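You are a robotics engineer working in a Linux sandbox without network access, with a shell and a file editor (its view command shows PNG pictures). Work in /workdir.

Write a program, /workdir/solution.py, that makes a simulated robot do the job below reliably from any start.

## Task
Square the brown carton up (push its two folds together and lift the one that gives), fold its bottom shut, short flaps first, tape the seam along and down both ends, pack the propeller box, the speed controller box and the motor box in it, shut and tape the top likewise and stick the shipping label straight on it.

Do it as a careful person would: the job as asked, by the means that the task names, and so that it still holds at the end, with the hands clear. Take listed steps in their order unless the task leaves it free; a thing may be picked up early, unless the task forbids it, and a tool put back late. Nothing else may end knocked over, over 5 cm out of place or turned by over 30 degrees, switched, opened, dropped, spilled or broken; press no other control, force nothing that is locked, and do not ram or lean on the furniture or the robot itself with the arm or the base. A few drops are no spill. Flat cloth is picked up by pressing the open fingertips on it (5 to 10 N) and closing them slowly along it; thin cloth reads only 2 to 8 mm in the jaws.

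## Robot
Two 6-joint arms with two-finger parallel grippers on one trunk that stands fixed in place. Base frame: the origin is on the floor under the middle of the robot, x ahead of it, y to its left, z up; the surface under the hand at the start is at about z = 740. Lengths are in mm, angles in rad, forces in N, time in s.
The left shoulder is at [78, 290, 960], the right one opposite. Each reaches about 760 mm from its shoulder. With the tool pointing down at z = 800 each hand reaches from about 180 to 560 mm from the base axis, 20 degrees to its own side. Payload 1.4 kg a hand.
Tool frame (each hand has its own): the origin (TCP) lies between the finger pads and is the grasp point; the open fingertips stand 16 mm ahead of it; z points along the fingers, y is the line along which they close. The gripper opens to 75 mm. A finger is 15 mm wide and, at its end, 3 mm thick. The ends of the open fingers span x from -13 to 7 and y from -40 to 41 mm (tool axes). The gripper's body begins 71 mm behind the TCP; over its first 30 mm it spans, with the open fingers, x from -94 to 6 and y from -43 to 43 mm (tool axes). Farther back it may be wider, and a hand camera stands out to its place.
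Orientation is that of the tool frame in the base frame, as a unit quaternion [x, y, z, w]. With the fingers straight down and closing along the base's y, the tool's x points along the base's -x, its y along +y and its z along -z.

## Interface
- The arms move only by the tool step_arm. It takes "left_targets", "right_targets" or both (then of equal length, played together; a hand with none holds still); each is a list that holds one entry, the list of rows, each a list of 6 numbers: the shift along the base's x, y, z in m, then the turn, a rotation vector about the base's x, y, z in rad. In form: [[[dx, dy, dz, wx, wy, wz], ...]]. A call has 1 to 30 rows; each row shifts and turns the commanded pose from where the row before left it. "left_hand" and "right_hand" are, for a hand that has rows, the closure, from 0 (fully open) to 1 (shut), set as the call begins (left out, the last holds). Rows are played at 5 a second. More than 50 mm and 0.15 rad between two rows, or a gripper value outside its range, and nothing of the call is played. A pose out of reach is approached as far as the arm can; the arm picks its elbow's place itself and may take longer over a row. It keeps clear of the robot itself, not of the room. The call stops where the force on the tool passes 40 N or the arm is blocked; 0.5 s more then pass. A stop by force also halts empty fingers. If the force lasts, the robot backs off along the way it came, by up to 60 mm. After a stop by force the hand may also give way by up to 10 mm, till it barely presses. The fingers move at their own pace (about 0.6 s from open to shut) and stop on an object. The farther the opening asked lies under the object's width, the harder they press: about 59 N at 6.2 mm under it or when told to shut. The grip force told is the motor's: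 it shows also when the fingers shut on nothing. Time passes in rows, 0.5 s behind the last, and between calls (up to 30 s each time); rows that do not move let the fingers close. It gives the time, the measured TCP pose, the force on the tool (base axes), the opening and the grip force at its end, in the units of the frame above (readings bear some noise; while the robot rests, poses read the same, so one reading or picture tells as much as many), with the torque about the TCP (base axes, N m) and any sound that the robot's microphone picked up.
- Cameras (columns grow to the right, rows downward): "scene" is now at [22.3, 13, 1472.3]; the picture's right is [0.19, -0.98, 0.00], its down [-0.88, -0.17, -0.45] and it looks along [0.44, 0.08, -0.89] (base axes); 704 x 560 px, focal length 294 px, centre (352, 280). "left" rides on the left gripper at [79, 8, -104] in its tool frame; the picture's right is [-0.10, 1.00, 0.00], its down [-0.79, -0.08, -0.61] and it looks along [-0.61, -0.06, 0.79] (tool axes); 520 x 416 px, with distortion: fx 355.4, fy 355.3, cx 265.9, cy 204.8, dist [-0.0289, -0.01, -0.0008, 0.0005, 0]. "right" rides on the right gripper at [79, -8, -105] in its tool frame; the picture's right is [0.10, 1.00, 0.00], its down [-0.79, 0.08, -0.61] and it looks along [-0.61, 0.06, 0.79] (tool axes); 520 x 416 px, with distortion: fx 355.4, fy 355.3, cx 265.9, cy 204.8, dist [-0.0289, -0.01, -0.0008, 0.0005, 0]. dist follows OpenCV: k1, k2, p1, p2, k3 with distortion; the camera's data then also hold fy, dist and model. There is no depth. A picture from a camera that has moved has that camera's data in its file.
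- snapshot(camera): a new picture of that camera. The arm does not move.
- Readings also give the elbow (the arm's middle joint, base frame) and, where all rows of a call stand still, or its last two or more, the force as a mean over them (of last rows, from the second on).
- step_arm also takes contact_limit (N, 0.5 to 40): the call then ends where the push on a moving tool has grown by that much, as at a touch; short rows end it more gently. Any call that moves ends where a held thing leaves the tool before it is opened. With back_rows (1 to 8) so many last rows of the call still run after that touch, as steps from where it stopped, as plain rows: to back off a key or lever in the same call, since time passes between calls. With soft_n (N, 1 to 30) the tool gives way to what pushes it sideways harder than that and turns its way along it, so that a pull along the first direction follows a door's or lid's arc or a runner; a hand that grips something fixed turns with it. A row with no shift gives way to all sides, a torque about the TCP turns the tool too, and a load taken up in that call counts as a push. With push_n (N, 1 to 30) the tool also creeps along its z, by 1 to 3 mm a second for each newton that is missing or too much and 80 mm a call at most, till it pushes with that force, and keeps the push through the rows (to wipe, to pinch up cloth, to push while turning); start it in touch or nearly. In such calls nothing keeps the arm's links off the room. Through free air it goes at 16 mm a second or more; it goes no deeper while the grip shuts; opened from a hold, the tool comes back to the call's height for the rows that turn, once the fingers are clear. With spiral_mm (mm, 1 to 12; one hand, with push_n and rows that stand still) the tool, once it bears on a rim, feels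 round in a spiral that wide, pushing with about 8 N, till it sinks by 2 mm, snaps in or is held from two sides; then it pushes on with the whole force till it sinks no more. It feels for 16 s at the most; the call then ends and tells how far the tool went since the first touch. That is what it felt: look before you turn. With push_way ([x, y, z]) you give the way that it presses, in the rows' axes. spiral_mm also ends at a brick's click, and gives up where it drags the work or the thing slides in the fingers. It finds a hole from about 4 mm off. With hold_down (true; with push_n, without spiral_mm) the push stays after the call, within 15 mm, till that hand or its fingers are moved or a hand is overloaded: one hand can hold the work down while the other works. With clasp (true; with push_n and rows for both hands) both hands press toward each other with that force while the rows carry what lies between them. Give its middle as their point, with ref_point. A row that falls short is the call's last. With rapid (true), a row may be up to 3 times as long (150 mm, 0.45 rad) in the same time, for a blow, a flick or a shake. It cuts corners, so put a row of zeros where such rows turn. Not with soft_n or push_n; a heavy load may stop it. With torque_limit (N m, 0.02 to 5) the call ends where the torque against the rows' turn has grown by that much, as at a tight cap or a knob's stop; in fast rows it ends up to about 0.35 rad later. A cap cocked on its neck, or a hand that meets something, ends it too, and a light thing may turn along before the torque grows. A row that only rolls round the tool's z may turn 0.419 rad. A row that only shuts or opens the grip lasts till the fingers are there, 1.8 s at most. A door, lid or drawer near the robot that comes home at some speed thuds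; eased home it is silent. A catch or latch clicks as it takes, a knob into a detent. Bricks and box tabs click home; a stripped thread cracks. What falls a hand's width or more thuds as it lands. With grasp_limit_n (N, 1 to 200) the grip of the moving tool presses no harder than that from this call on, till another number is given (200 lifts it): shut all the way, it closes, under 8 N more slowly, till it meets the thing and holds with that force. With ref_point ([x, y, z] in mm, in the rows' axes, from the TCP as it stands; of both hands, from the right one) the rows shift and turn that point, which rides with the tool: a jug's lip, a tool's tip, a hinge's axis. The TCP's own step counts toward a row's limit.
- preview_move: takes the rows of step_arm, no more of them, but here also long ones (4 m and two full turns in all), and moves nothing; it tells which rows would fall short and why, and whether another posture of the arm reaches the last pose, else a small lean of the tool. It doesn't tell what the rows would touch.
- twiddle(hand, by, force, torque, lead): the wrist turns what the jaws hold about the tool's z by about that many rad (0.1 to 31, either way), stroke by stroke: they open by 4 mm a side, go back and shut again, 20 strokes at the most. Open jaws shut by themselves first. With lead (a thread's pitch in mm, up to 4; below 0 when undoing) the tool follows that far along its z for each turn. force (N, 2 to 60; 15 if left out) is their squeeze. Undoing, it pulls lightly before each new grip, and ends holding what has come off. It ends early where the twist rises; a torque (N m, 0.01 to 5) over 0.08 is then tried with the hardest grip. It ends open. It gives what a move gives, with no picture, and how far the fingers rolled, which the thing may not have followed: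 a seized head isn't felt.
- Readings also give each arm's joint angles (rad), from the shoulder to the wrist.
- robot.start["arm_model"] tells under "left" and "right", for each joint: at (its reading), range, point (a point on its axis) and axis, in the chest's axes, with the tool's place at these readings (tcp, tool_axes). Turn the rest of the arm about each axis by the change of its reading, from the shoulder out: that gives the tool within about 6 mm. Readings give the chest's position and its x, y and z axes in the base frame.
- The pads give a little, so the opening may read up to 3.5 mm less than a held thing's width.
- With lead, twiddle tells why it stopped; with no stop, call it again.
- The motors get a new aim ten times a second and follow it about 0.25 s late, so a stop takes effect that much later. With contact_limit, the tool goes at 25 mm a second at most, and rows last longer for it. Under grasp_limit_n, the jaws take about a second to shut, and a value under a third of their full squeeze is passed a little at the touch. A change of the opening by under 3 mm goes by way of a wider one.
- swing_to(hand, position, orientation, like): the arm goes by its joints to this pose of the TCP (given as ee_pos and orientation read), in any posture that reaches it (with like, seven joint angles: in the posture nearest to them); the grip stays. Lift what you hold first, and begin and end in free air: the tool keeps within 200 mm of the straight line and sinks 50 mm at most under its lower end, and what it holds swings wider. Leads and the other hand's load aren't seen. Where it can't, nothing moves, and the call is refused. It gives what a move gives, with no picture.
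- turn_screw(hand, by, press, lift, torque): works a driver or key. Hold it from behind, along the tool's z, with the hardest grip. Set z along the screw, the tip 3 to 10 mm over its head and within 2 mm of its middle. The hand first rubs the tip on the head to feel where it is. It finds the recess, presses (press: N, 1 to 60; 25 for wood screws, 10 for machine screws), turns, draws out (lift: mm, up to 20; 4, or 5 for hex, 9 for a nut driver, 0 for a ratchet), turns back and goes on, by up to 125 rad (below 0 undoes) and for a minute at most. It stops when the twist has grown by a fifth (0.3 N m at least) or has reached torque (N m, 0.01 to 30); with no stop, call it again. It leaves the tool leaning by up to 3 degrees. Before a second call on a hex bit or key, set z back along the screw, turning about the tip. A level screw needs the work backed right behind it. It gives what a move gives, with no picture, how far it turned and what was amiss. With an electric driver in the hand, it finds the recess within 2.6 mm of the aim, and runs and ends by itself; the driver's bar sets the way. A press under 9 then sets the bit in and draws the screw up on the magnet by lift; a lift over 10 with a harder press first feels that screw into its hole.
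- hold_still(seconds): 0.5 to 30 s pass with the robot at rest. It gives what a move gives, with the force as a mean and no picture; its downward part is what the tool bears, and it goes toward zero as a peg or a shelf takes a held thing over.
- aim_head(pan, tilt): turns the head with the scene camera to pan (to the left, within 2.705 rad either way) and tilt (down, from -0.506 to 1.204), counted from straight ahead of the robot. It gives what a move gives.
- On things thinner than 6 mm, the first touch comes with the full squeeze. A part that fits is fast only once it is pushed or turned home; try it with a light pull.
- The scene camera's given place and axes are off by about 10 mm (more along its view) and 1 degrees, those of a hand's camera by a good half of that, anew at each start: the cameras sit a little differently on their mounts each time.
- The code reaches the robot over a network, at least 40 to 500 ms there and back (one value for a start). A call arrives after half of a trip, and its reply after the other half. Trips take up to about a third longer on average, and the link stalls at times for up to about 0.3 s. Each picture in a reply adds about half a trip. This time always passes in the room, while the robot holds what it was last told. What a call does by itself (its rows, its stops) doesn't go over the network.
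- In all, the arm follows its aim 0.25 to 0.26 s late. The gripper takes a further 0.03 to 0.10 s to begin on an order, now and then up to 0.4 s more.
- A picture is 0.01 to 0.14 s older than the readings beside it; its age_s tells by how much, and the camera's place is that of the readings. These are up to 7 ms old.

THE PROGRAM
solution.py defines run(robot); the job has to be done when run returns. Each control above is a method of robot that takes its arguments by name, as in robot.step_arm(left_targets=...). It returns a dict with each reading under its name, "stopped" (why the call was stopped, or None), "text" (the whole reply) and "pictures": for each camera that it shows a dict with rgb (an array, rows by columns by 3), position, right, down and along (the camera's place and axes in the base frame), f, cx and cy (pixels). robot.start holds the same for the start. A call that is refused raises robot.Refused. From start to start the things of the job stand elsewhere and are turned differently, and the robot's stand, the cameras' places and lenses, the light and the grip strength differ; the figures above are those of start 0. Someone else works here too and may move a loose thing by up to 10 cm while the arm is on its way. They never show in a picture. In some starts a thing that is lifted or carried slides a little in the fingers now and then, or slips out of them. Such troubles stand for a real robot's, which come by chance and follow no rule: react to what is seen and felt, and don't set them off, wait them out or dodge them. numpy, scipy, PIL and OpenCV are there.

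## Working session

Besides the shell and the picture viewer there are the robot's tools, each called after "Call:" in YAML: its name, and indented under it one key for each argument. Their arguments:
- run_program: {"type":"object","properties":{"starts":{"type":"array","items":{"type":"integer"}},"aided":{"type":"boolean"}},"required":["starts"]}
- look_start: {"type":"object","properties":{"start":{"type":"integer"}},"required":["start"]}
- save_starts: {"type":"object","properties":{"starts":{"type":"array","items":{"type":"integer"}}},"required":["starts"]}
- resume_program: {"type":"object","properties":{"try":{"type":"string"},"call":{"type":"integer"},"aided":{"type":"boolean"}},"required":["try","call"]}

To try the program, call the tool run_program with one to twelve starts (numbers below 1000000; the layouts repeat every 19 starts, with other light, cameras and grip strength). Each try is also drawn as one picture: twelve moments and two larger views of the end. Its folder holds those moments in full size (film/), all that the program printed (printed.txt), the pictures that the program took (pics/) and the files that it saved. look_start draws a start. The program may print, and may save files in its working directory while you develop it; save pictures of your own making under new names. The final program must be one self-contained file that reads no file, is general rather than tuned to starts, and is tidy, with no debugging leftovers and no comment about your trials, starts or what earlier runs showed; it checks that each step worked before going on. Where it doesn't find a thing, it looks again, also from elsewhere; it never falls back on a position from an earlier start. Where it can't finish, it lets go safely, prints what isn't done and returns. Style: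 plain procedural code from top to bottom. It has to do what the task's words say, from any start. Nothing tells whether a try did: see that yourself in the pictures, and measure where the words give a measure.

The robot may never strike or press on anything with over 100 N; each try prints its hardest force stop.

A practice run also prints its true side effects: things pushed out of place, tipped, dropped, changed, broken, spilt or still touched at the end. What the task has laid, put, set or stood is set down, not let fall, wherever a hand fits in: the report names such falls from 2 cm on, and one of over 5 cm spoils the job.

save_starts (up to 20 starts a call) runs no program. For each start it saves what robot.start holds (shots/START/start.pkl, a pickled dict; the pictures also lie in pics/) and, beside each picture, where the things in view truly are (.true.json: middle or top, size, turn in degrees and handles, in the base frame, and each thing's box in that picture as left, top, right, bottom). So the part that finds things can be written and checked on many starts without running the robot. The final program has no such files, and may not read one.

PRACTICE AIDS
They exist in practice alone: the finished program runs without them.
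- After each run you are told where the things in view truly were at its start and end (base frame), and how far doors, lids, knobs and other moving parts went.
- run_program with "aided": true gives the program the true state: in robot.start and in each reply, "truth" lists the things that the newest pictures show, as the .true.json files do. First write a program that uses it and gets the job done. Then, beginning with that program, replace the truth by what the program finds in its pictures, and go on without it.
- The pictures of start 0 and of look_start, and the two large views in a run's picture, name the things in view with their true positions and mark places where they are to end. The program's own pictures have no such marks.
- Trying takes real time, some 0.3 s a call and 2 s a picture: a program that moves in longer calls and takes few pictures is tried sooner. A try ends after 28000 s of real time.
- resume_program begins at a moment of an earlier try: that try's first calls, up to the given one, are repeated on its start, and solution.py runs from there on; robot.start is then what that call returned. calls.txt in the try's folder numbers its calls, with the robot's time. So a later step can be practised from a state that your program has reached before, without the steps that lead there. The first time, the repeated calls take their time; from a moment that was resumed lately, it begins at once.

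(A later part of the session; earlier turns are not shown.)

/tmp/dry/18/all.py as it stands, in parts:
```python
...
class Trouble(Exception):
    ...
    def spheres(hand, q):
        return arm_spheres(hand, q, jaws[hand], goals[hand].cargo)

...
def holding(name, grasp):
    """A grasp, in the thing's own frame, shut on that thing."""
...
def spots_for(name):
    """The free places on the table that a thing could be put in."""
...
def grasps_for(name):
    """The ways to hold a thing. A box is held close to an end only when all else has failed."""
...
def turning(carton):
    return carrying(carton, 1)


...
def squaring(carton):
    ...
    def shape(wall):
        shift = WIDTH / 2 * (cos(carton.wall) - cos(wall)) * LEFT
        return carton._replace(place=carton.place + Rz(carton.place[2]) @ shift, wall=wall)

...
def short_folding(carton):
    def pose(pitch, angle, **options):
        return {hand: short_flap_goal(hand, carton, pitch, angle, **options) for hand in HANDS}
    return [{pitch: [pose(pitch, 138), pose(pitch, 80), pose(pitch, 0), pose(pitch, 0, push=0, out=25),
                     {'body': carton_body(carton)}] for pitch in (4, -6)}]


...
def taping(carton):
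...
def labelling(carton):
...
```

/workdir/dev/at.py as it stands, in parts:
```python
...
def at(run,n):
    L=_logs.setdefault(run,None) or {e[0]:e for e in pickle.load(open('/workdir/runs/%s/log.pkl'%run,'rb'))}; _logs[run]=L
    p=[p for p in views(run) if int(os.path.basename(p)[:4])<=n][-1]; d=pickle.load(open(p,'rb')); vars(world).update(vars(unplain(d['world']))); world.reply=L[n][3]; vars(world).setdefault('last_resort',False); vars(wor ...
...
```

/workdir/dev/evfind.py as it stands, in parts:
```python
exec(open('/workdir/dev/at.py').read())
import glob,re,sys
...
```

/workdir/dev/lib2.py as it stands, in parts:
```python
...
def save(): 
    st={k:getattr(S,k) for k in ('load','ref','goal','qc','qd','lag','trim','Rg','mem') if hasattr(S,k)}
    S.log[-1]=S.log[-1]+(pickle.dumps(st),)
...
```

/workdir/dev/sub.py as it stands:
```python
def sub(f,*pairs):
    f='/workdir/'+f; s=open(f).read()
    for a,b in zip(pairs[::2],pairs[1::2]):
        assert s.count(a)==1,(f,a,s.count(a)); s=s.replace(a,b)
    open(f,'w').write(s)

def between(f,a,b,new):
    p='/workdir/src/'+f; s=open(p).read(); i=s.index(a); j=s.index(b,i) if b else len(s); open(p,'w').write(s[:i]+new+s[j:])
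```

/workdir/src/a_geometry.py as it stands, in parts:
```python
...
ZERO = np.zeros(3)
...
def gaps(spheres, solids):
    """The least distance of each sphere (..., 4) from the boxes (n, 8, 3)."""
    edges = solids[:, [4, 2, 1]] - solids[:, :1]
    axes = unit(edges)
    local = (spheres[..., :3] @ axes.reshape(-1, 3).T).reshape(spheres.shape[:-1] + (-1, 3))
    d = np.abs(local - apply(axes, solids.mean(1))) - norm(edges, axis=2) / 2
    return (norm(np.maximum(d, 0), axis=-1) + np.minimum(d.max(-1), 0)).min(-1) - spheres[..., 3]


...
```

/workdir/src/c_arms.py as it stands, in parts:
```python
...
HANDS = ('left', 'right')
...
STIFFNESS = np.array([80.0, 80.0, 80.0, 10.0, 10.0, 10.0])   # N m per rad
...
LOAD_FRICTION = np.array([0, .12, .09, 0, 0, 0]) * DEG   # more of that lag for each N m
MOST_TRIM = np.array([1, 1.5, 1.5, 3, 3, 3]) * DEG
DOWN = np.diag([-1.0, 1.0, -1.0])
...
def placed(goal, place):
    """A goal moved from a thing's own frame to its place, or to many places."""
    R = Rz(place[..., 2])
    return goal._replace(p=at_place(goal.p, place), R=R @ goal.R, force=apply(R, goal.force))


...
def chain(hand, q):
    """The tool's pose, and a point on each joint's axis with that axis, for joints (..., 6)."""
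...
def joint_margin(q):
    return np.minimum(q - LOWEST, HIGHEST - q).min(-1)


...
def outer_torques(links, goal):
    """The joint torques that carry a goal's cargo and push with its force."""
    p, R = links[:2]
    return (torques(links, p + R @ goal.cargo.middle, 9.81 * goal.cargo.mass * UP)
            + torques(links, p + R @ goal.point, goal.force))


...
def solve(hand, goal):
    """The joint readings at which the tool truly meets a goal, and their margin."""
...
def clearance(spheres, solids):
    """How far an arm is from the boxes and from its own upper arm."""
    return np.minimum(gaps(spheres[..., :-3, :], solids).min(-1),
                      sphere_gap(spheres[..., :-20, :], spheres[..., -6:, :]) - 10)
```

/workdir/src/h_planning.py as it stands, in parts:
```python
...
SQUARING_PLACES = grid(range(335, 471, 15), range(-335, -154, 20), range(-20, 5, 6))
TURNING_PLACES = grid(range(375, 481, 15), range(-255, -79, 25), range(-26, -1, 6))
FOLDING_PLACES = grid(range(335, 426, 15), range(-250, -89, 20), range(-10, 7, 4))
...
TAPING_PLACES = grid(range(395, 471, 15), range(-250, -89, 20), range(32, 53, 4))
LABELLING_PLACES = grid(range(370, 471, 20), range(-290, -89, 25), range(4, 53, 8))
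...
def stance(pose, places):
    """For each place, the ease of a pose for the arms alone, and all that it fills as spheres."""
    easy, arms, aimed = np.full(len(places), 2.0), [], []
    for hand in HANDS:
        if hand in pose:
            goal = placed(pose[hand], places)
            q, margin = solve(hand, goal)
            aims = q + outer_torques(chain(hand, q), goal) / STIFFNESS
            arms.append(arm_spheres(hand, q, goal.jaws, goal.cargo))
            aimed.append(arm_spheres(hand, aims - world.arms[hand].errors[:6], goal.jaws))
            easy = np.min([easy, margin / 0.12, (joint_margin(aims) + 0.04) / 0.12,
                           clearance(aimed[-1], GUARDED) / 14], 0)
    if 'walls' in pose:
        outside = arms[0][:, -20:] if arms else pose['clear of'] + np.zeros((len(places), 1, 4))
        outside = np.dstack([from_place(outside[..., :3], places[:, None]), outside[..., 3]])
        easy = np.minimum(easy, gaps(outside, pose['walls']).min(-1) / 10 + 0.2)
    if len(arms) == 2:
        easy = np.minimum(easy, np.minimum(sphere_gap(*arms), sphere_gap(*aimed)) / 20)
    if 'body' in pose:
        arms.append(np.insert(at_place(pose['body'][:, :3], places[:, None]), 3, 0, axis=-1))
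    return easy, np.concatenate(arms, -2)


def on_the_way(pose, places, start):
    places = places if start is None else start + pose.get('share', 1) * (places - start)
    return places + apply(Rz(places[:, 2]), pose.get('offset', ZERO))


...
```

```bash
cd /workdir && sed -n 325,372p runs/064_start125/out.txt | cut -c1-200; ls runs/064_start125 runs/064_start125/film; grep -n "def spread_views" -A32 src/e_vision.py
```

```text
 222  524 pick r [ 473. -601.  771.] e [ 0.6 -0.4 -3.4] [ 0.4  0.1 -0.4] F [-0.1  0.1  0.5] w48
 223  525 settle r [ 473. -601.  771.] e [-0.1  1.7 -4.5] [ 0.4  0.2 -0. ] F [-0.4 -0.   0.9] w48
 224  527 settle r [ 473. -601.  771.] e [1.7 0.  1.9] [-0.3 -0.1 -0. ] F [-0.5 -0.2  0.3] w48
 225  528 settle r [ 473. -601.  771.] e [-0.7 -0.2 -0.6] [-0.1  0.2 -0.1] F [-0.1  0.1  0.3] w48
 226  530 pick r [ 473. -601.  771.] e [ 0.  -0.9 -0.5] [-0.3  0.1 -0.3] F [-0.3  0.2  0.4] w22
 227  532 pick r [ 473. -601.  831.] e [ 1.  -2.6  5.6] [-0.8 -0.3 -0.2] F [ 0.   0.1 -0.5] w22
 227  >> hold_flaps_down
 229  541 approach r [ 504. -265.  939.] e [ 0.7  0.7 -2.5] [ 0.2  0.9 -0.3] F [-0.2 -0.6  1. ] w22
 229  541 approach l [ 367. -106. 1006.] e [-1.1 -0.8 -3.5] [ 0.3 -0.   0. ] F [-0.1  1.   0.9] w75
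 231  543 work l [ 367. -106.  971.] e [-1.3  0.9 -6.7] [0.7 0.2 0. ] F [-0.5  1.2  1.5] w75
 232  544 settle l [ 367. -106.  971.] e [ 1.  -1.3 -0.8] [-0. -0. -0.] F [-0.3  0.4  0.5] w75
 233  546 work l [ 367. -106.  959.] e [-1.4 -0.3  0.4] [ 0.2  0.3 -0.2] F [ 0.5 -0.4 -0.3] w75
 234  547 work l [ 367. -106.  952.] e [ -5.1   5.5 -11.8] [ 1.8  1.6 -0.1] F [-0.2  0.4 -6. ] w68
 235  549 work l [ 367. -106.  945.] e [ -6.3   8.  -10.5] [ 2.3  1.9 -0. ] F [ 0.6 -0.7 -8.3] w55
 236  550 work l [ 367. -106.  937.] e [ -5.9   8.1 -10.2] [ 2.2  1.8 -0. ] F [ 0.4 -0.7 -9.3] w45
 237  552 work l [ 367. -106.  928.] e [-5.3  8.4 -6.6] [2.  1.6 0. ] F [  0.9  -1.4 -11.1] w38
 238  553 work l [ 367. -106.  914.] e [-5.7  8.  -2. ] [ 1.9  1.5 -0.1] F [  1.8  -2.5 -13.1] w34
      HEARD thud
      !! stopped in row 10 (right hand): the held thing left the tool; the commanded pose is now the measured one
 239  556 work r [ 497. -258.  857.] e [10. -1. 15.] [-0.3 -3.   1.2] F [-0.7  1.  -4.1] w0
PRINT tape the bottom: stopped in row 10 (right hand): the held thing left the tool; the commanded pose is now the measured one
 239  >> withdraw
 240  557 withdraw l [360. -96. 914.] e [ 0.8 -1.4  0.9] [-0.3 -0.2 -0. ] F [-0.2  0.3  0.1] w44
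 241  559 withdraw l [340. -72. 973.] e [ -0.2   2.3 -10.2] [0.7 0.8 0.2] F [-1.5  1.3  2.8] w44
 242  561 withdraw r [ 508. -259.  871.] e [-1.2 -0.  -0.4] [0.2 0.1 0.1] F [ 0.2  0.3 -0.2] w26
 243  563 withdraw r [ 475. -295.  901.] e [-2.4 -1.6 -4.1] [ 0.2  0.8 -0.4] F [1.  1.  0.2] w26
 244  566 park l [ 329.  324. 1000.] e [-3.8  0.5 -8.6] [-0.3  1.4 -0.2] F [-0.4 -0.6  5.1] w44
 244  566 park r [ 294. -435. 1000.] e [-2.5 -1.  -4.4] [ 0.3  0.6 -0.4] F [0.2 1.2 2.4] w26
 247    FIND scene tape gun None q 0.00 err None
 247    SEEN T1 [ 408.8 -155.6   40.5] wall 89 flaps [90 86 90 86  2  0 -1  0] q 0.6088772966811067
        TRUE T1 [ 420.2 -150.6   41. ] wall 89 flaps [50 88 50 89  2  0 -1  0] known 11111100 res 0.8 err [-11.3  -5.   -0.6]
 248    FIND scene tape gun None q 0.00 err None
 249  573 park r [ 107. -566. 1000.] e [-3.4 -1.5  3.5] [-0.4  0.2 -0.5] F [ 1.7 -0.2 -2.1] w26
 249  573 park l [ 324.  356. 1000.] e [-6.3 -1.8 -6.3] [-0.5  1.6 -0.6] F [0.1 0.2 3.5] w44
 250    FIND scene tape gun None q 0.00 err None
 251  576 park l [ 327.  262. 1000.] e [-7.  -0.2 -6.6] [-0.2  1.8 -0.1] F [0.2 0.2 3.6] w44
 251  576 park r [ 326. -347. 1000.] e [-8.   2.6 -0.5] [0.4 0.4 0.2] F [ 0.6 -0.3 -0.4] w26
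 252    FIND scene tape gun None q 0.07 err None
 253  579 park r [ 215. -521. 1000.] e [-2.5  0.7 -0.2] [ 0.2  0.5 -0.2] F [ 0.7  0.1 -0.1] w26
 253  579 park l [ 281.  455. 1000.] e [-4.  -2.1 -4.6] [-0.6  1.2  0.1] F [0.2 0.  2.6] w44
 254    FIND scene tape gun None q 0.00 err None
 255  584 lookouts l [ 328.  -22. 1002.] e [-0.5  0.3 -0.5] [0.2 0.2 0. ] F [ 0.1 -0.1  0.1] w75
 256    FIND left tape gun None q 0.00 err None
 257  587 lookouts l [ 500.   48. 1002.] e [ 2.2 -0.8 -2.1] [-0.1  0.2 -0. ] F [-0.3 -0.   0.5] w75
 258    FIND left tape gun None q -0.07 err None
 259  592 lookouts l [364.  -6. 969.] e [-0.5 -0.  -3.7] [ 0.6  0.3 -0.1] F [0.2 0.5 0.9] w75
 260    FIND left tape gun None q 0.00 err None
 261  596 park l [ 329.  324. 1000.] e [-0.4  0.6  0.9] [0.  0.2 0.1] F [ 0.3 -0.3 -0.6] w75
runs/064_start125:
calls.txt
ckpt
film
film.png
log.pkl
out.txt
pics
printed.txt
solution.py
views

runs/064_start125/film:
00_0s.png
01_69s.png
02_168s.png
03_353s.png
04_477s.png
05_570s.png
06_612s.png
07_631s.png
08_650s.png
09_673s.png
10_692s.png
11_702s.png
216:def spread_views(hand, target, count):
217-    """Poses that view a target with the arm in postures as unlike as can be, in a short tour."""
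218-    for farthest in (400, 470, 540):
219-        goals, q = viewpoints(hand, target, (290, farthest), 45)
220-        if len(goals) > 2 * count:
221-            break
222-    if len(goals) <= count:
223-        return goals
224-    q = q * [1.5, 1.5, 1.5, 1, 1, 0.5]
225-    chosen = [norm(q - q.mean(0), axis=1).argmin()]
226-    while len(chosen) < count:
227-        chosen.append(norm(q[:, None] - q[chosen], axis=2).min(1).argmax())
228-    tour = [chosen.pop(0)]
229-    while chosen:
230-        tour.append(chosen.pop(np.abs(q[chosen] - q[tour[-1]])[:, 3:].sum(1).argmin()))
231-    return [goals[i] for i in tour]
232-
233-
234-def open_tips(view, errors):
235-    """Where the ends of the open fingers should lie in their own camera's picture."""
236-    p, R = true_pose(view.camera, view.q, view.load, errors)
237-    return project(view, p + grid([3.45], (39.65, -39.65), [16]) @ R.T)
238-
239-
240-def seen_tips(views):
241-    """Where those ends do lie: they stay dark in all of a hand's pictures."""
242-    bright = np.percentile([view.image.max(2) for view in views], 75, axis=0).astype(np.float32)
243-    tips = []
244-    for middle in open_tips(views[0], world.arms[views[0].camera].errors):
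245-        dark = cv2.resize(cv2.getRectSubPix(bright, (121, 161), tuple(middle)), None, fx=4, fy=4) < 0.5
246-        labels = cv2.connectedComponents(dark.astype(np.uint8))[1]
247-        y, x = np.nonzero(labels == np.bincount(labels[-1], dark[-1]).argmax())
248-        top = y < y.min() + 20
```

View /workdir/runs/064_start125/film.png

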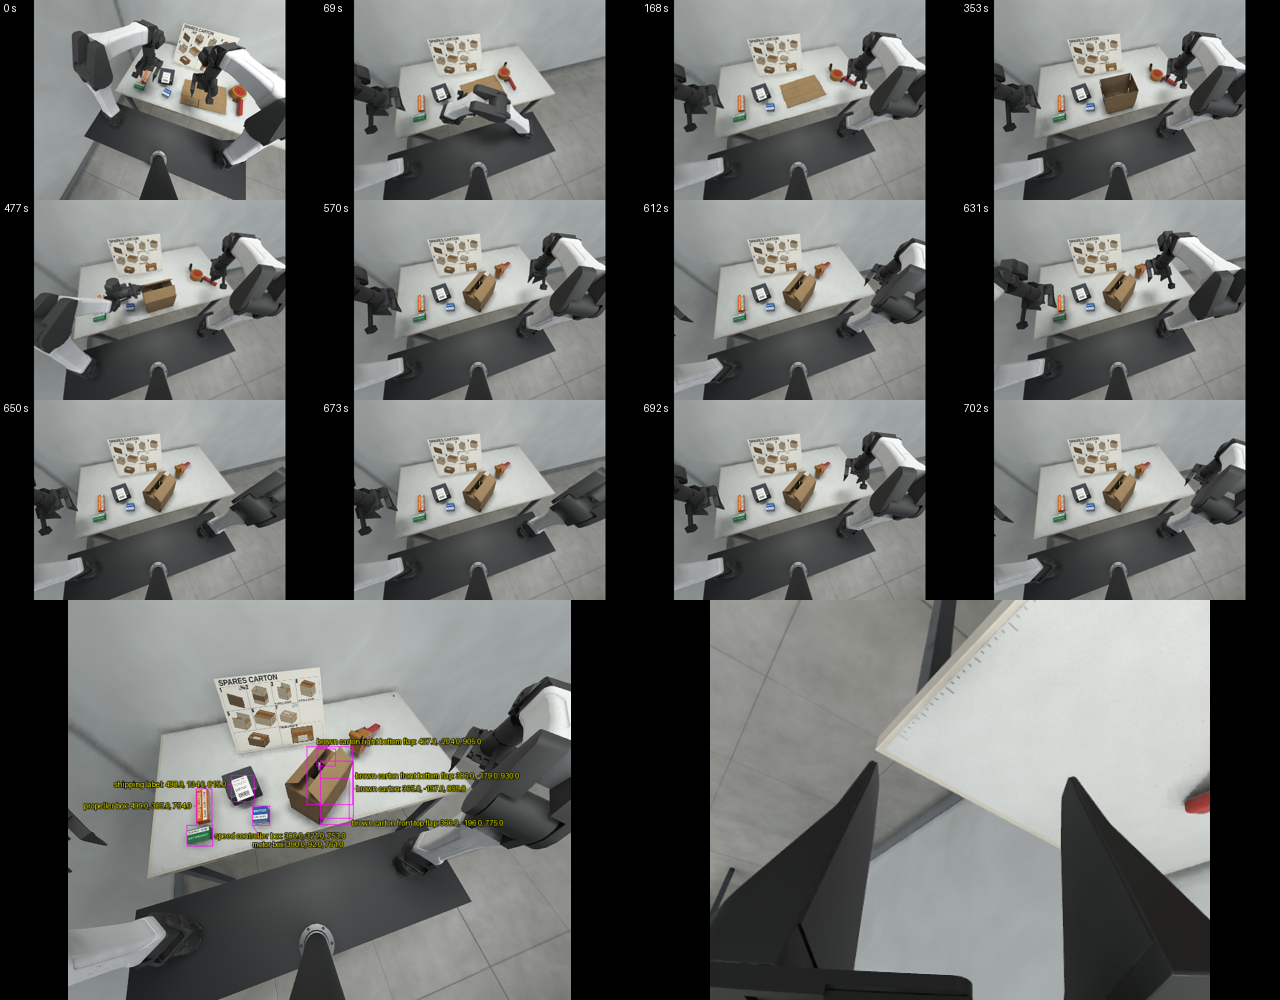

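```bash
cd /workdir && ls runs/064_start125/pics | sed -n '1,200p' | tr '\n' ' ' | cut -c1-2500; echo; grep -n "FIND.*tape gun" runs/064_start125/out.txt | sed -n '1,40p' | cut -c1-120
```

```text
000_left.json 000_left.png 000_right.json 000_right.png 000_scene.json 000_scene.png 003_scene.json 003_scene.png 004_scene.json 004_scene.png 005_scene.json 005_scene.png 006_scene.json 006_scene.png 007_scene.json 007_scene.png 008_scene.json 008_scene.png 009_scene.json 009_scene.png 011_left.json 011_left.png 014_left.json 014_left.png 016_left.json 016_left.png 018_left.json 018_left.png 021_left.json 021_left.png 023_left.json 023_left.png 026_left.json 026_left.png 028_left.json 028_left.png 031_left.json 031_left.png 033_left.json 033_left.png 036_left.json 036_left.png 039_left.json 039_left.png 043_right.json 043_right.png 045_right.json 045_right.png 048_right.json 048_right.png 050_right.json 050_right.png 053_right.json 053_right.png 057_right.json 057_right.png 059_right.json 059_right.png 062_right.json 062_right.png 064_right.json 064_right.png 067_right.json 067_right.png 069_right.json 069_right.png 072_right.json 072_right.png 074_scene.json 074_scene.png 077_scene.json 077_scene.png 078_scene.json 078_scene.png 079_scene.json 079_scene.png 080_scene.json 080_scene.png 081_scene.json 081_scene.png 082_scene.json 082_scene.png 084_scene.json 084_scene.png 086_right.json 086_right.png 103_scene.json 103_scene.png 107_scene.json 107_scene.png 123_scene.json 123_scene.png 125_scene.json 125_scene.png 152_scene.json 152_scene.png 156_scene.json 156_scene.png 169_scene.json 169_scene.png 171_scene.json 171_scene.png 184_scene.json 184_scene.png 187_scene.json 187_scene.png 197_scene.json 197_scene.png 200_scene.json 200_scene.png 216_scene.json 216_scene.png 218_scene.json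 218_scene.png 234_scene.json 234_scene.png 236_scene.json 236_scene.png 238_scene.json 238_scene.png 247_scene.json 247_scene.png 248_scene.json 248_scene.png 250_right.json 250_right.png 259_scene.json 259_scene.png 276_scene.json 276_scene.png 277_scene.json 277_scene.png 279_scene.json 279_scene.png 281_scene.json 281_scene.png 283_scene.json 283_scene.png 285_left.json 285_left.png 287_left.json 287_left.png 289_left.json 289_left.png 292_right.json 292_right.png 294_scene.json 294_scene.png 296_scene.json 296_scene.png 298_scene.json 298_scene.png 300_scene.json 300_scene.png 308_scene.json 308_scene.png 309_scene.json 309_scene.png 311_scene.json 311_scene.png 313_scene.json 313_scene.png 315_scene.json 315_scene.png 323_scene.json 323_scene.png 324_scene.json 324_scene.png 326_scene.json 326_scene.png 328_scene.json 328_scene.png 330_scene.json 330_scene.png 338_scene

4:   3    FIND scene tape gun [ 544.6 -434.2   -1. ] q 0.67 err [-8.4  9.8  0. ]
38:  63    FIND scene tape gun [ 538.1 -447.2   -1. ] q 0.65 err [-14.9  -3.2   0. ]
56:  70    FIND scene tape gun [ 538.3 -447.    -1.1] q 0.66 err [-14.7  -3.   -0.1]
60:  72    FIND right tape gun [ 538.4 -446.9   -2.1] q 0.89 err [-14.6  -2.9  -1.1]
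78:  86    FIND scene tape gun [ 497.8 -568.5   30.6] q 0.67 err [-15.2  -3.5   0.6]
114: 103    FIND scene tape gun [ 497.8 -568.    30.5] q 0.68 err [-15.2  -3.    0.5]
156: 129    FIND scene tape gun [ 497.8 -568.5   30.5] q 0.68 err [-15.2  -3.5   0.5]
190: 144    FIND scene tape gun [ 497.8 -568.    30.5] q 0.68 err [-15.2  -3.    0.5]
219: 158    FIND scene tape gun [ 497.8 -568.5   30.6] q 0.68 err [-15.2  -3.5   0.6]
243: 170    FIND scene tape gun [ 497.8 -568.5   30.5] q 0.68 err [-15.2  -3.5   0.5]
265: 188    FIND scene tape gun [ 497.8 -568.5   30.5] q 0.67 err [-15.2  -3.5   0.5]
285: 205    FIND scene tape gun [ 497.8 -568.5   30.5] q 0.67 err [-15.2  -3.5   0.5]
290: 207    FIND scene tape gun [ 497.8 -568.5   30.5] q 0.67 err [-15.2  -3.5   0.5]
315: 218    FIND scene tape gun [ 497.1 -567.7   30.8] q 0.68 err [-15.9  -2.7   0.8]
320: 219    FIND scene tape gun [ 497.1 -567.6   30.8] q 0.68 err [-15.9  -2.6   0.8]
324: 221    FIND right tape gun [ 497.6 -569.6   30.2] q 0.93 err [-15.4  -4.6   0.2]
353: 247    FIND scene tape gun None q 0.00 err None
356: 248    FIND scene tape gun None q 0.00 err None
359: 250    FIND scene tape gun None q 0.00 err None
362: 252    FIND scene tape gun None q 0.07 err None
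365: 254    FIND scene tape gun None q 0.00 err None
367: 256    FIND left tape gun None q 0.00 err None
369: 258    FIND left tape gun None q -0.07 err None
371: 260    FIND left tape gun None q 0.00 err None
375: 263    FIND right tape gun [ 722.8 -452.1  -23.8] q 0.58 err [  87.8  -16.1 -150.8]
379: 265    FIND scene tape gun None q -0.37 err None
382: 267    FIND scene tape gun None q -0.39 err None
385: 269    FIND scene tape gun None q 0.03 err None
388: 271    FIND scene tape gun None q -0.39 err None
397: 279    FIND scene tape gun None q -0.37 err None
400: 280    FIND scene tape gun None q -0.38 err None
403: 282    FIND scene tape gun None q -0.38 err None
406: 284    FIND scene tape gun None q 0.04 err None
409: 286    FIND scene tape gun None q -0.38 err None
418: 294    FIND scene tape gun None q -0.38 err None
421: 295    FIND scene tape gun None q -0.38 err None
424: 297    FIND scene tape gun None q -0.39 err None
427: 299    FIND scene tape gun None q 0.02 err None
430: 301    FIND scene tape gun None q -0.37 err None
439: 309    FIND scene tape gun None q -0.37 err None
```

```bash
cd /workdir && python3 - <<'E'
from PIL import Image
a=Image.open('runs/064_start125/pics/292_right.png').convert('RGB'); b=Image.open('runs/064_start125/pics/294_scene.png').convert('RGB')
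b=b.crop((330,130,500,266)).resize((1040,832),Image.LANCZOS); a=a.resize((1040,832),Image.LANCZOS)
im=Image.new('RGB',(2080,832)); im.paste(a,(0,0)); im.paste(b,(1040,0)); im.resize((1600,640)).save('/tmp/g.png')
E
grep -l "held thing left" runs/0[3-6]*/printed.txt | while read f; do echo "$f: $(grep 'held thing left' $f | cut -c1-40 | tr '\n' '|')"; done
```

```text
runs/060_start103/printed.txt: tape the bottom: stopped in row 3 (right|tape the top: stopped in row 8 (right ha|
runs/060_start109/printed.txt: make room: stopped in row 8 (left hand):|
```

View /tmp/g.png

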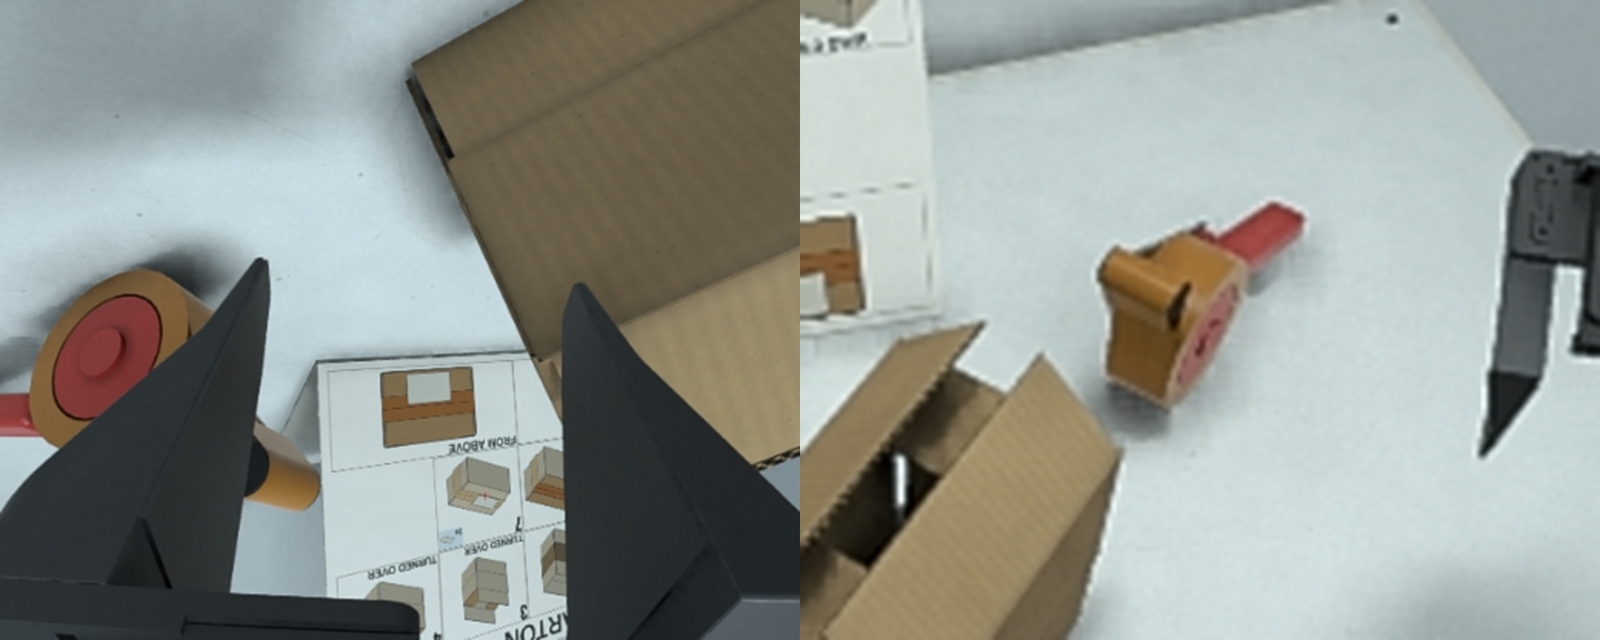

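```bash
cd /workdir && for f in $(grep -l "held thing left\|is not in the hand" runs/0[2-6]*/out.txt runs/060*/printed.txt 2>/dev/null); do echo "== $f  END: $(tail -2 $f | cut -c1-60 | tr '\n' ' ')"; grep -n -B2 "^PRINT.*\(held thing left\|not in the hand\)\|^[a-z ]*: .*held thing left" $f | cut -c1-150 | grep -v "!!\|^--"; done; cat runs/060_start103/printed.txt; ls -d runs/0[4-6]*_start* | wc -l
```

```text
== runs/044_start17/out.txt  END:  278  712 park l [ 329.  324. 1000.] e [-1.8  3.8  1.8] [ 0. END time 712 calls 278 cpu 67 
343- 229  579 work l [374.  28. 922.] e [-36.    0.6 -17.1] [ 24.7 -31.6  -2.1] F [0. 0. 0.] w0
344:PRINT fold the long bottom flaps: stopped in row 14 (left hand): the held thing left the tool; the commanded pose is now the measured one
365- 241  611 work l [406.  -1. 922.] e [-36.3   0.1 -20.5] [ 26.3 -33.1  -3.7] F [0. 0. 0.] w0
366:PRINT fold the long bottom flaps: stopped in row 15 (left hand): the held thing left the tool; the commanded pose is now the measured one
387- 254  646 work l [432. -37. 922.] e [ -9.6   4.6 -41. ] [10.8 -4.1 -0. ] F [0. 0. 0.] w0
388:PRINT fold the long bottom flaps: stopped in row 4 (left hand): the held thing left the tool; the commanded pose is now the measured one
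409- 267  682 work l [466. -79. 922.] e [-5.8 -9.7 50.9] [  1.8 -13.   -1.8] F [0. 0. 0.] w0
410:PRINT fold the long bottom flaps: stopped in row 4 (left hand): the held thing left the tool; the commanded pose is now the measured one
== runs/044_start8/out.txt  END:  337  736 park l [ 329.  324. 1000.] e [0.4 2.4 3.9] [ 0.5 - END time 736 calls 337 cpu 82 
119- 116  229 pick l [415. 167. 810.] e [1.7 0.7 2.3] [ 0.1  0.  -0.4] F [ 0.  -0.  -0.8] w26
120:PRINT square the carton up: stopped in row 8 (left hand): the held thing left the tool; the commanded pose is now the measured one
== runs/048_start8/out.txt  END:  581 1346 park r [ 294. -435. 1000.] e [-1.7  0.4 -0.3] [-0. END time 1348 calls 583 cpu 149 
622- 399  933 let_go l [465.  20. 756.] e [ 2.8 -1.  12.1] [-0.1 -0.7 -0.1] F [-0.6  1.1  3.9] w24
623:PRINT pack the boxes: stopped in row 8 (left hand): the held thing left the tool; the commanded pose is now the measured one
== runs/051_start40/out.txt  END:  282  633 park r [ 294. -435. 1000.] e [-0.1  2.1 -0. ] [ 0. END time 635 calls 284 cpu 117 
376- 232  551 approach r [ 497. -265.  939.] e [ 160.9 -240.6   27.2] [ 88.   71.8 -97.6] F [-0.5 -0.7 -3.3] w0
377- 232  551 approach l [ 365. -102. 1005.] e [ 58.1 172.8 -14.1] [ 7.   7.8 19.7] F [-0.9  1.4  1.7] w75
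378:PRINT tape the bottom: stopped in row 9 (right hand): the held thing left the tool; the commanded pose is now the measured one
== runs/051_start44/out.txt  END: ABORTED END time 1631 calls 613 cpu 204 
957- 589 1572 park l [ 329.  324. 1000.] e [  73.9 -400.7 -108.8] [  -7.   -75.5 -101. ] F [ 0.7 -2.5 -1.1] w15
958- 589 1572 park r [ 294. -435. 1000.] e [-7.1  5.2 22.6] [ 0.4  1.6 -0.2] F [-0.1  0.8  2.9] w12
959:PRINT fold the long top flaps: stopped in row 5 (left hand): the held thing left the tool; the commanded pose is now the measured one
== runs/051_start56/out.txt  END: ABORTED END time 927 calls 396 cpu 166 
67-  80  167 pick l [304.  26. 808.] e [ 1.5 -1.1  0.7] [-0.7 -0.3 -0.1] F [ 0.6  0.6 -5.9] w31
68:PRINT make room: stopped in row 8 (left hand): the held thing left the tool; the commanded pose is now the measured one
101-  99  228 put l [295. 125. 808.] e [-1.2 -0.1 -2. ] [0.  0.2 0.1] F [-0.8 -0.4 -0.4] w31
102:PRINT make room: stopped in row 7 (left hand): the held thing left the tool; the commanded pose is now the measured one
== runs/053_start48/out.txt  END: ABORTED END time 797 calls 310 cpu 168 
404- 270  728 approach r [ 495. -287.  939.] e [ 45.5 -16.3  73.6] [ 49.9  57.5 -55.2] F [-0.2 -1.  -2.5] w0
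405- 270  728 approach l [ 369. -119. 1005.] e [-2.6 -0.9 -4.6] [ 0.3  0.5 -1.4] F [-0.5  2.1  2.1] w74
406:PRINT tape the bottom: stopped in row 19 (right hand): the held thing left the tool; the commanded pose is now the measured one
== runs/054_start48/out.txt  END: CHECKPOINT step 7 call 448 END time 1183 calls 448 cpu 45 
46- 270  727 approach r [ 497. -287.  939.] e [ 49.1 -18.1  72.1] [ 50.6  59.  -56.9] F [-0.2 -1.  -2.6] w0
47- 270  727 approach l [ 370. -120. 1005.] e [-0.5 -0.  -2.8] [ 0.5  0.2 -0.2] F [-0.6  2.   2.1] w74
48:PRINT tape the bottom: stopped in row 19 (right hand): the held thing left the tool; the commanded pose is now the measured one
== runs/057_start56/out.txt  END: ALL DONE END time 1630 calls 715 cpu 185 
812- 554 1281 pick r [ 474. -620.  771.] e [ 0.2  0.  -0.6] [-0.1  0.2 -0.1] F [-0.2 -0.1  0.4] w22
813- 555 1283 pick r [ 474. -620.  831.] e [12.9 -2.5 35.9] [-1.  -5.4  0.6] F [ 0.6 -0.3 -7.5] w0
814:PRINT tape the top: the tape gun is not in the hand
817- 556 1284 withdraw l [326. 325. 999.] e [ 0.5 -0.5  0. ] [ 0.  -0.1 -0.1] F [ 1.  -0.7 -4.7] w26
818:PRINT tape the top: stopped in row 1 (right hand): the held thing left the tool; the commanded pose is now the measured one
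== runs/057_start58/out.txt  END: ABORTED END time 883 calls 350 cpu 126 
508- 326  833 pick r [ 416. -710.  831.] e [ 14.4 -10.6  28.6] [-3.3 -4.7  0.9] F [ 0.3 -1.5 -8.2] w0
509:PRINT tape the bottom: stopped in row 8 (right hand): the held thing left the tool; the commanded pose is now the measured one
549- 350  883 pick r [ 414. -716.  831.] e [13.5 -7.  27.4] [-1.3 -4.9 -0.2] F [  1.7  -1.  -10. ] w0
550:PRINT tape the bottom: stopped in row 9 (right hand): the held thing left the tool; the commanded pose is now the measured one
== runs/058_start58/out.txt  END: ABORTED END time 938 calls 398 cpu 5 
18- 322  804 diag r [ 413. -709.  811.] e [15.9 -6.8 19.3] [-2.3 -5.4  0.8] F [ 0.3 -1.7 -9. ] w0
19:PRINT stopped in row 1 (right hand): the held thing left the tool; the commanded pose is now the measured one
39- 342  842 diag r [ 414. -710.  831.] e [13.3 -7.6 29. ] [-2.6 -4.4  0. ] F [ 0.1 -1.3 -8. ] w0
40:PRINT stopped in row 8 (right hand): the held thing left the tool; the commanded pose is now the measured one
== runs/059_start71/out.txt  END: ALL DONE END time 1805 calls 701 cpu 214 
578- 373  993 pick l [491. 165. 810.] e [ 0.6 -1.   3.2] [-0.  -0.6  0. ] F [ 0.4 -1.2 -6. ] w16
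579:PRINT pack the boxes: stopped in row 8 (left hand): the held thing left the tool; the commanded pose is now the measured one
== runs/059_start73/out.txt  END: ALL DONE END time 1573 calls 675 cpu 183 
608- 388  929 pick l [319. 251. 808.] e [ 3.4 -0.9  3.4] [-0.4 -0.9 -0.1] F [ 0.7  0.6 -5.5] w29
609:PRINT pack the boxes: stopped in row 8 (left hand): the held thing left the tool; the commanded pose is now the measured one
== runs/064_start117/out.txt  END: ALL DONE END time 1840 calls 694 cpu 169 
649- 439 1174 pick l [296. 175. 824.] e [ 0.8 -0.1 -0. ] [-0.4 -0.1  0.5] F [-0.4 -0.4 -3.9] w37
650:PRINT pack the boxes: stopped in row 8 (left hand): the held thing left the tool; the commanded pose is now the measured one
== runs/064_start125/out.txt  END: ABORTED END time 702 calls 331 cpu 114 
344- 239  556 work r [ 497. -258.  857.] e [10. -1. 15.] [-0.3 -3.   1.2] F [-0.7  1.  -4.1] w0
345:PRINT tape the bottom: stopped in row 10 (right hand): the held thing left the tool; the commanded pose is now the measured one
== runs/060_start103/printed.txt  END: tape the bottom: stopped in row 3 (right hand): the held thi tape the top: stopped in row 8 (right hand): the held thing  
1:tape the bottom: stopped in row 3 (right hand): the held thing left the tool; the commanded pose is now the measured one
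2:tape the top: stopped in row 8 (right hand): the held thing left the tool; the commanded pose is now the measured one
== runs/060_start109/printed.txt  END: make room: stopped in row 8 (left hand): the held thing left square the carton up: the hands do not hold the carton 
4-make room: the propeller box is not where it was seen
5-make room: the propeller box is not where it was seen
6:make room: stopped in row 8 (left hand): the held thing left the tool; the commanded pose is now the measured one
tape the bottom: stopped in row 3 (right hand): the held thing left the tool; the commanded pose is now the measured one
tape the top: stopped in row 8 (right hand): the held thing left the tool; the commanded pose is now the measured one
114
```

```bash
cd /workdir && python3 - <<'E'
exec(open('/workdir/dev/sub.py').read())
sub('src/a_geometry.py', ".reshape(spheres.shape[:-1] + (-1, 3))", ".reshape(spheres.shape[:-1] + (len(solids), 3))")
sub('src/h_planning.py', """            easy = np.min([easy, margin / 0.12, (joint_margin(aims) + 0.04) / 0.12,
                           clearance(aimed[-1], GUARDED) / 14], 0)
""", """            give = norm(chain(hand, aims)[0] - chain(hand, q)[0], axis=1) - 5 * norm(goal.force, axis=1)
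            easy = np.min([easy, margin / 0.12, (joint_margin(aims) + 0.04) / 0.12,
                           clearance(aimed[-1], GUARDED) / 14, (MOST_GIVE - give) / 5], 0)
""")
sub('src/c_arms.py', """MOST_TRIM = """, """MOST_GIVE = 46.0   # a hand that trails its aim by this, and 5 mm more for each N, counts as blocked
MOST_TRIM = """)
E
cat > /tmp/n9.py <<'E'
exec(open('/workdir/dev/at.py').read())
import sys
def print(*a): sys.stdout.write(' '.join(map(str,a))+'\n')
at('064_start124',228)
def gives(job,places):
    out=[]
    for part in job:
        for style,poses in part.items():
            g=np.zeros(len(places))
            for pose in poses:
                for hand in HANDS:
                    if hand in pose:
                        P=on_the_way(pose,places,None); goal=placed(pose[hand],P); q,m=solve(hand,goal)
                        aims=q+outer_torques(chain(hand,q),goal)/STIFFNESS
                        g=np.maximum(g,(m>0)*(norm(chain(hand,aims)[0]-chain(hand,q)[0],axis=1)-5*norm(goal.force,axis=1)))
            out.append(round(g.max()))
    return out
tubes=[Carton(ZERO,t,90.0,np.repeat([90.0*(t>INVERTED),0],4)) for t in range(4)]
flat=Carton(np.array([400.,-200,0]),0,2.0,np.zeros(8))
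print('square',gives(squaring(flat)[:3],SQUARING_PLACES))
for t in (1,3):
    print('short',gives(short_folding(tubes[t]),FOLDING_PLACES)); print('taping',gives(taping(tubes[t]),TAPING_PLACES))
print('turn',gives(turning(tubes[1]),TURNING_PLACES))
print('label',gives(labelling(tubes[3]),LABELLING_PLACES))
S=spots_for('tape gun')
for g in grasps_for('tape gun'): print('gun',gives([{0:[{'right':holding('tape gun',g)}]}],S))
E
head -5 dev/off.py; python3 /tmp/n9.py
```

```text
"""offline: exec src + overlay in this namespace, load dumped views"""
import glob, os, sys, pickle
os.makedirs('/tmp/off', exist_ok=True); os.chdir('/tmp/off')
exec(compile(''.join(open(f).read() for f in sorted(glob.glob('/workdir/src/*.py')) + ['/workdir/dev/overlay.py']), 'src', 'exec'))
def load(path, setworld=True):
square [0, 0, 4, 10, 2, 5, 9, 0]
short [13, 11]
taping [46]
short [16, 13]
taping [47]
turn [7, 7, 7, 7, 7, 7, 7, 7, 7, 7, 2, 1, 2, 0, 2, 0, 1, 0, 0, 0, 0]
label [0, 0, 0, 0, 0, 0, 0, 0, 5, 5, 3, 0, 5, 5, 1, 0, 5, 5, 3, 0, 5, 5, 1, 0, 0]
gun [20]
gun [30]
gun [43]
gun [53]
gun [25]
gun [33]
```

```bash
cd /workdir && awk '/STEP 8/{f=1} f' runs/064_start128/out.txt | cut -c1-170 | grep -v "ease max\| park \|withdraw [lr]\|TRUE T" | head -120
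```

```text
STEP 8 pack the boxes cpu 152
 388  >> carry packing
 389 1014 approach r [ 382. -266.  821.] e [-2.   0.1  0.1] [-0.1  0.4  0.1] F [ 0.4 -0.   0. ] w0
 389 1014 approach l [398.   8. 821.] e [-6.1  1.8 -4.6] [ 0.5  0.7 -0.1] F [0.  0.9 1.4] w0
 391 1016 work l [397.  -8. 806.] e [-2.6  2.9 -2.2] [0.2 0.6 0. ] F [ 0.3 -1.1 -0.9] w0
 391 1016 work r [ 383. -250.  806.] e [-1.7 -0.2  0.6] [0.1 0.1 0.1] F [ 0.4  0.6 -1. ] w0
 392 1017 settle l [397.  -8. 806.] e [ 2.  -0.5  1. ] [ 0.2 -0.4  0.1] F [-0.1  0.2  0.4] w0
 393 1019 work l [397. -18. 806.] e [ 1.2 -2.1  1.8] [-0.3 -0.6 -0.3] F [-0.3 -0.2  0.5] w0
 393 1019 work r [ 383. -240.  806.] e [-2.9  0.3  0.1] [0.4 0.7 0.2] F [ 0.9  1.6 -1.1] w0
 394 1020 work l [397. -18. 806.] e [ 2.  -2.5  1.4] [-0.1 -0.8  0.1] F [-0.8 -2.9  1.4] w0
 394 1020 work r [ 383. -240.  806.] e [-2.5  0.3 -0.7] [0.1 0.4 0.2] F [ 0.6  4.6 -0.1] w0
 395 1023 work l [384. -79. 806.] e [ 1.5 -3.3  2.7] [-0.9 -0.5 -0. ] F [-0.4 -3.9 -0.2] w0
 395 1023 work r [ 376. -301.  806.] e [-6.4  1.4 -0.8] [0.2 1.4 0.1] F [ 1.1  4.6 -0.1] w0
 396 1025 catch_up l [382. -78. 806.] e [ 3.5 -4.7  2.5] [-0.9 -0.6  0.1] F [-0.7 -3.4  0.4] w0
 396 1025 catch_up r [ 383. -300.  806.] e [-5.2 -0.6 -0. ] [0.2 0.9 0.2] F [ 1.4  5.8 -1.7] w0
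 397 1027 work l [384. -69. 806.] e [ 1.8 -2.1 -1.7] [ 0.1 -0.6  0. ] F [-0.7  1.6  1.8] w0
 397 1027 work r [ 376. -311.  806.] e [-2.3 -1.4  0.8] [ 0.2  0.1 -0.2] F [ 0.7  1.6 -2.3] w0
 398 1028 work l [385. -53. 821.] e [ 2.5 -2.4  1.3] [-0.4 -0.7  0.2] F [-0.6  1.1  0.6] w0
 398 1028 work r [ 375. -327.  821.] e [-2.7  0.3 -0.6] [0.2 0.6 0. ] F [ 0.5  0.3 -0.4] w0
 400    FIND scene motor box None q -0.11 err None
 400    FIND scene label feeder None q 0.10 err None
 400    SEEN T3 [ 381.  -191.6   -1.7] wall 89 flaps [89 86 89 86  1  2  0  2] q 0.0971954109941181
 400  >> arrange packing
      << arrange [-1, None]
 401    FIND scene propeller box [522.2  96.5  79.5] q 0.78 err [-9.8 -0.5  0.5]
 401  >> relocate propeller box
 402    FIND scene propeller box [522.1  97.   78.8] q 0.78 err [-9.9 -0.  -0.2]
      GRASP propeller box left ease 1.26 [522.  97.  79.] [  0.   0. 750.] [-0.3  0.  -1. ]
 402  >> pick propeller box left
 403 1041 come_over l [526. 116. 822.] e [-0.7  1.5 -4.4] [ 0.3  0.6 -0. ] F [ 0.  -0.2  1.1] w64
 404    FIND left propeller box [520.5  98.9  78.9] q 0.96 err [-11.5   1.9  -0.1]
 405 1044 pick l [520.  99. 750.] e [ 1.2 18.3 40.9] [1.3 0.4 2.6] F [  3.6  -5.3 -13.7] w63
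 406 1046 settle l [520.  99. 750.] e [ 1.6 18.2 39.1] [ 2.2 -0.5  2.2] F [  3.2  -4.5 -12.8] w63
 407 1047 settle l [520.  99. 750.] e [ 1.8 17.8 39.2] [ 2.  -0.6  2.2] F [  3.1  -4.4 -12.7] w63
 408 1048 settle l [520.  99. 750.] e [ 2.  18.2 38.5] [ 2.1 -0.7  1.6] F [  2.9  -4.4 -12.5] w63
 409 1050 settle l [520.  99. 750.] e [ 2.1 18.2 38.5] [ 2.1 -0.8  1.5] F [  2.9  -4.4 -12.5] w63
PRINT pack the boxes: the fingers do not get round the propeller box
 409  >> withdraw
 417    FIND scene motor box None q -0.11 err None
 417    FIND scene tape gun None q 0.30 err None
 417    FIND scene label feeder None q 0.16 err None
 417    SEEN T3 [ 381.  -191.6   -1.7] wall 89 flaps [89 86 89 86  1  2  0  2] q 0.16116868287091954
 417  >> arrange packing
      << arrange [-1, None]
 418    FIND scene propeller box [522.1  97.3  79.2] q 0.77 err [-9.9  0.3  0.2]
 418  >> relocate propeller box
 419    FIND scene propeller box [522.2  97.2  78.8] q 0.77 err [-9.8  0.2 -0.2]
      GRASP propeller box left ease 1.42 [522.  97.  79.] [ 30.   0. 750.] [-0.3  0.  -1. ]
 419  >> pick propeller box left
 420 1073 come_over l [532. 146. 822.] e [-3.1  0.3 -3.3] [-0.   0.5  0.1] F [-0.2  0.1  1. ] w64
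 421    FIND left propeller box [519.7  99.7  78.8] q 0.95 err [-12.3   2.7  -0.2]
 422 1077 pick l [526. 129. 750.] e [-0.7  5.3 15.8] [0.1 0.7 1. ] F [ 1.8 -2.  -5.8] w64
 423 1078 settle l [526. 129. 750.] e [ 0.  5. 14.] [0.  0.2 1. ] F [ 1.2 -1.7 -4.9] w63
 424 1079 settle l [526. 129. 750.] e [ 0.5  4.8 14. ] [-0.  0.  1.] F [ 1.1 -1.7 -4.8] w63
 425 1081 settle l [526. 129. 750.] e [ 1.   5.1 14. ] [ 0.1 -0.1  0.5] F [ 1.1 -1.7 -4.8] w63
 426 1082 settle l [526. 129. 750.] e [ 1.1  5.2 14. ] [ 0.1 -0.1  0.5] F [ 1.  -1.7 -4.8] w63
PRINT pack the boxes: the fingers do not get round the propeller box
 426  >> withdraw
 434    FIND scene motor box None q -0.11 err None
 434    FIND scene tape gun None q 0.31 err None
 434    FIND scene label feeder None q 0.16 err None
 434    SEEN T3 [ 381.1 -191.5   -1.8] wall 89 flaps [89 86 89 86  1  2  1  3] q 0.15650358278510004
 434  >> arrange packing
      << arrange [-1, None]
 435    FIND scene propeller box [522.4  96.5  79.5] q 0.77 err [-9.6 -0.5  0.5]
 435  >> relocate propeller box
 436    FIND scene propeller box [522.2  97.4  79.2] q 0.77 err [-9.8  0.4  0.2]
      GRASP propeller box left ease 1.45 [522.  97.  79.] [-30.   0. 750.] [-0.5  0.  -0.9]
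 436  >> pick propeller box left
 437 1106 come_over l [524. 105. 815.] e [ 5.2 -0.2 -1.1] [ 0.  -0.9  0.1] F [-0.7  0.2  0.7] w64
 438    FIND left propeller box [520.7 101.4  79. ] q 0.87 err [-11.3   4.4   0. ]
 439 1109 pick l [515.  72. 750.] e [13.5 25.  57.8] [ 1.  -1.4  3.8] F [  4.9  -9.6 -19.5] w64
 440 1110 settle l [515.  72. 750.] e [13.6 24.  56.8] [ 1.  -1.8  3.8] F [  4.5  -9.2 -18.9] w64
 441 1112 settle l [515.  72. 750.] e [13.4 23.8 55.9] [ 0.7 -2.1  3.5] F [  4.2  -9.  -18.5] w64
 442 1113 settle l [515.  72. 750.] e [13.2 24.3 55.7] [ 0.9 -2.3  2.8] F [  4.2  -9.  -18.5] w64
 443 1114 settle l [515.  72. 750.] e [13.3 24.3 55.7] [ 0.8 -2.5  2.6] F [  4.1  -9.  -18.5] w63
PRINT pack the boxes: the fingers do not get round the propeller box
 443  >> withdraw
 451    FIND scene motor box None q -0.11 err None
 451    FIND scene tape gun None q 0.34 err None
 451    FIND scene label feeder None q 0.08 err None
 451    SEEN T3 [ 381.1 -191.6   -1.8] wall 89 flaps [89 86 89 86  1  2  1  3] q 0.07741141951198045
 451  >> arrange packing
      << arrange [-1, None]
 452    FIND scene propeller box [522.1  97.5  79.2] q 0.77 err [-9.9  0.5  0.2]
 452  >> relocate propeller box
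 453    FIND scene propeller box [522.2  97.3  79.2] q 0.77 err [-9.8  0.3  0.2]
      GRASP propeller box left ease 1.28 [522.  97.  79.] [  0.   0. 750.] [-0.3  0.  -1. ]
 453  >> pick propeller box left
 454 1138 come_over l [526. 116. 822.] e [-2.2  0.6 -5.8] [0.3 0.7 0.2] F [-0.1  0.1  1.6] w64
 455    FIND left propeller box [520.3  99.9  78.6] q 0.96 err [-11.7   2.9  -0.4]
 456 1142 pick l [520. 100. 750.] e [ 5.7 16.7 42.6] [ 1.2 -0.8  2.6] F [  3.3  -5.  -13.7] w63
 457 1143 settle l [520. 100. 750.] e [ 5.4 15.  40.5] [ 1.1 -1.3  2.4] F [  2.7  -4.3 -12.8] w63
 458 1144 settle l [520. 100. 750.] e [ 5.6 15.1 40.6] [ 1.  -1.5  2. ] F [  2.6  -4.3 -12.8] w63
 459 1146 settle l [520. 100. 750.] e [ 6.1 15.1 40.7] [ 1.  -1.7  1.4] F [  2.6  -4.3 -12.7] w63
 460 1147 settle l [520. 100. 750.] e [ 5.6 15.4 40.1] [ 1.1 -1.6  1.3] F [  2.5  -4.3 -12.6] w63
PRINT pack the boxes: the fingers do not get round the propeller box
 460  >> withdraw
 468    FIND scene motor box None q -0.11 err None
 468    FIND scene tape gun None q 0.33 err None
 468    FIND scene label feeder None q 0.11 err None
 468    SEEN T3 [ 381.1 -191.6   -1.8] wall 89 flaps [89 86 89 86  1  2  1  3] q 0.11207773414028206
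 468  >> arrange packing
      << arrange [-1, None]
 469    FIND scene propeller box [522.2  97.6  79.2] q 0.77 err [-9.8  0.6  0.2]
 469  >> relocate propeller box
 470    FIND scene propeller box [522.2  97.3  78.8] q 0.78 err [-9.8  0.3 -0.2]
      GRASP propeller box left ease 1.42 [522.  97.  79.] [ 30.   0. 750.] [-0.3  0.  -1. ]
 470  >> pick propeller box left
 471 1171 come_over l [532. 146. 822.] e [-0.9 -0.2 -3.4] [0.1 0.5 0.1] F [0.1 0.1 0.9] w64
 472    FIND left propeller box [519.7  99.8  78.5] q 0.94 err [-12.3   2.8  -0.5]
 473 1174 pick l [526. 129. 750.] e [-0.3  5.5 15.5] [0.2 0.5 0.9] F [ 1.6 -1.9 -5.6] w64
 474 1176 settle l [526. 129. 750.] e [ 0.2  5.3 13. ] [0.  0.2 1.2] F [ 1.1 -1.7 -4.6] w64
 475 1177 settle l [526. 129. 750.] e [ 0.1  4.8 13. ] [0.  0.2 1.1] F [ 1.1 -1.6 -4.6] w64
 476 1178 settle l [526. 129. 750.] e [ 0.7  5.2 13. ] [ 0.2 -0.   0.5] F [ 1.  -1.6 -4.5] w64
 477 1180 settle l [526. 129. 750.] e [ 1.2  5.1 13. ] [ 0.1 -0.1  0.5] F [ 1.  -1.6 -4.4] w64
PRINT pack the boxes: the fingers do not get round the propeller box
ABORTED
END time 1180 calls 477 cpu 174
```

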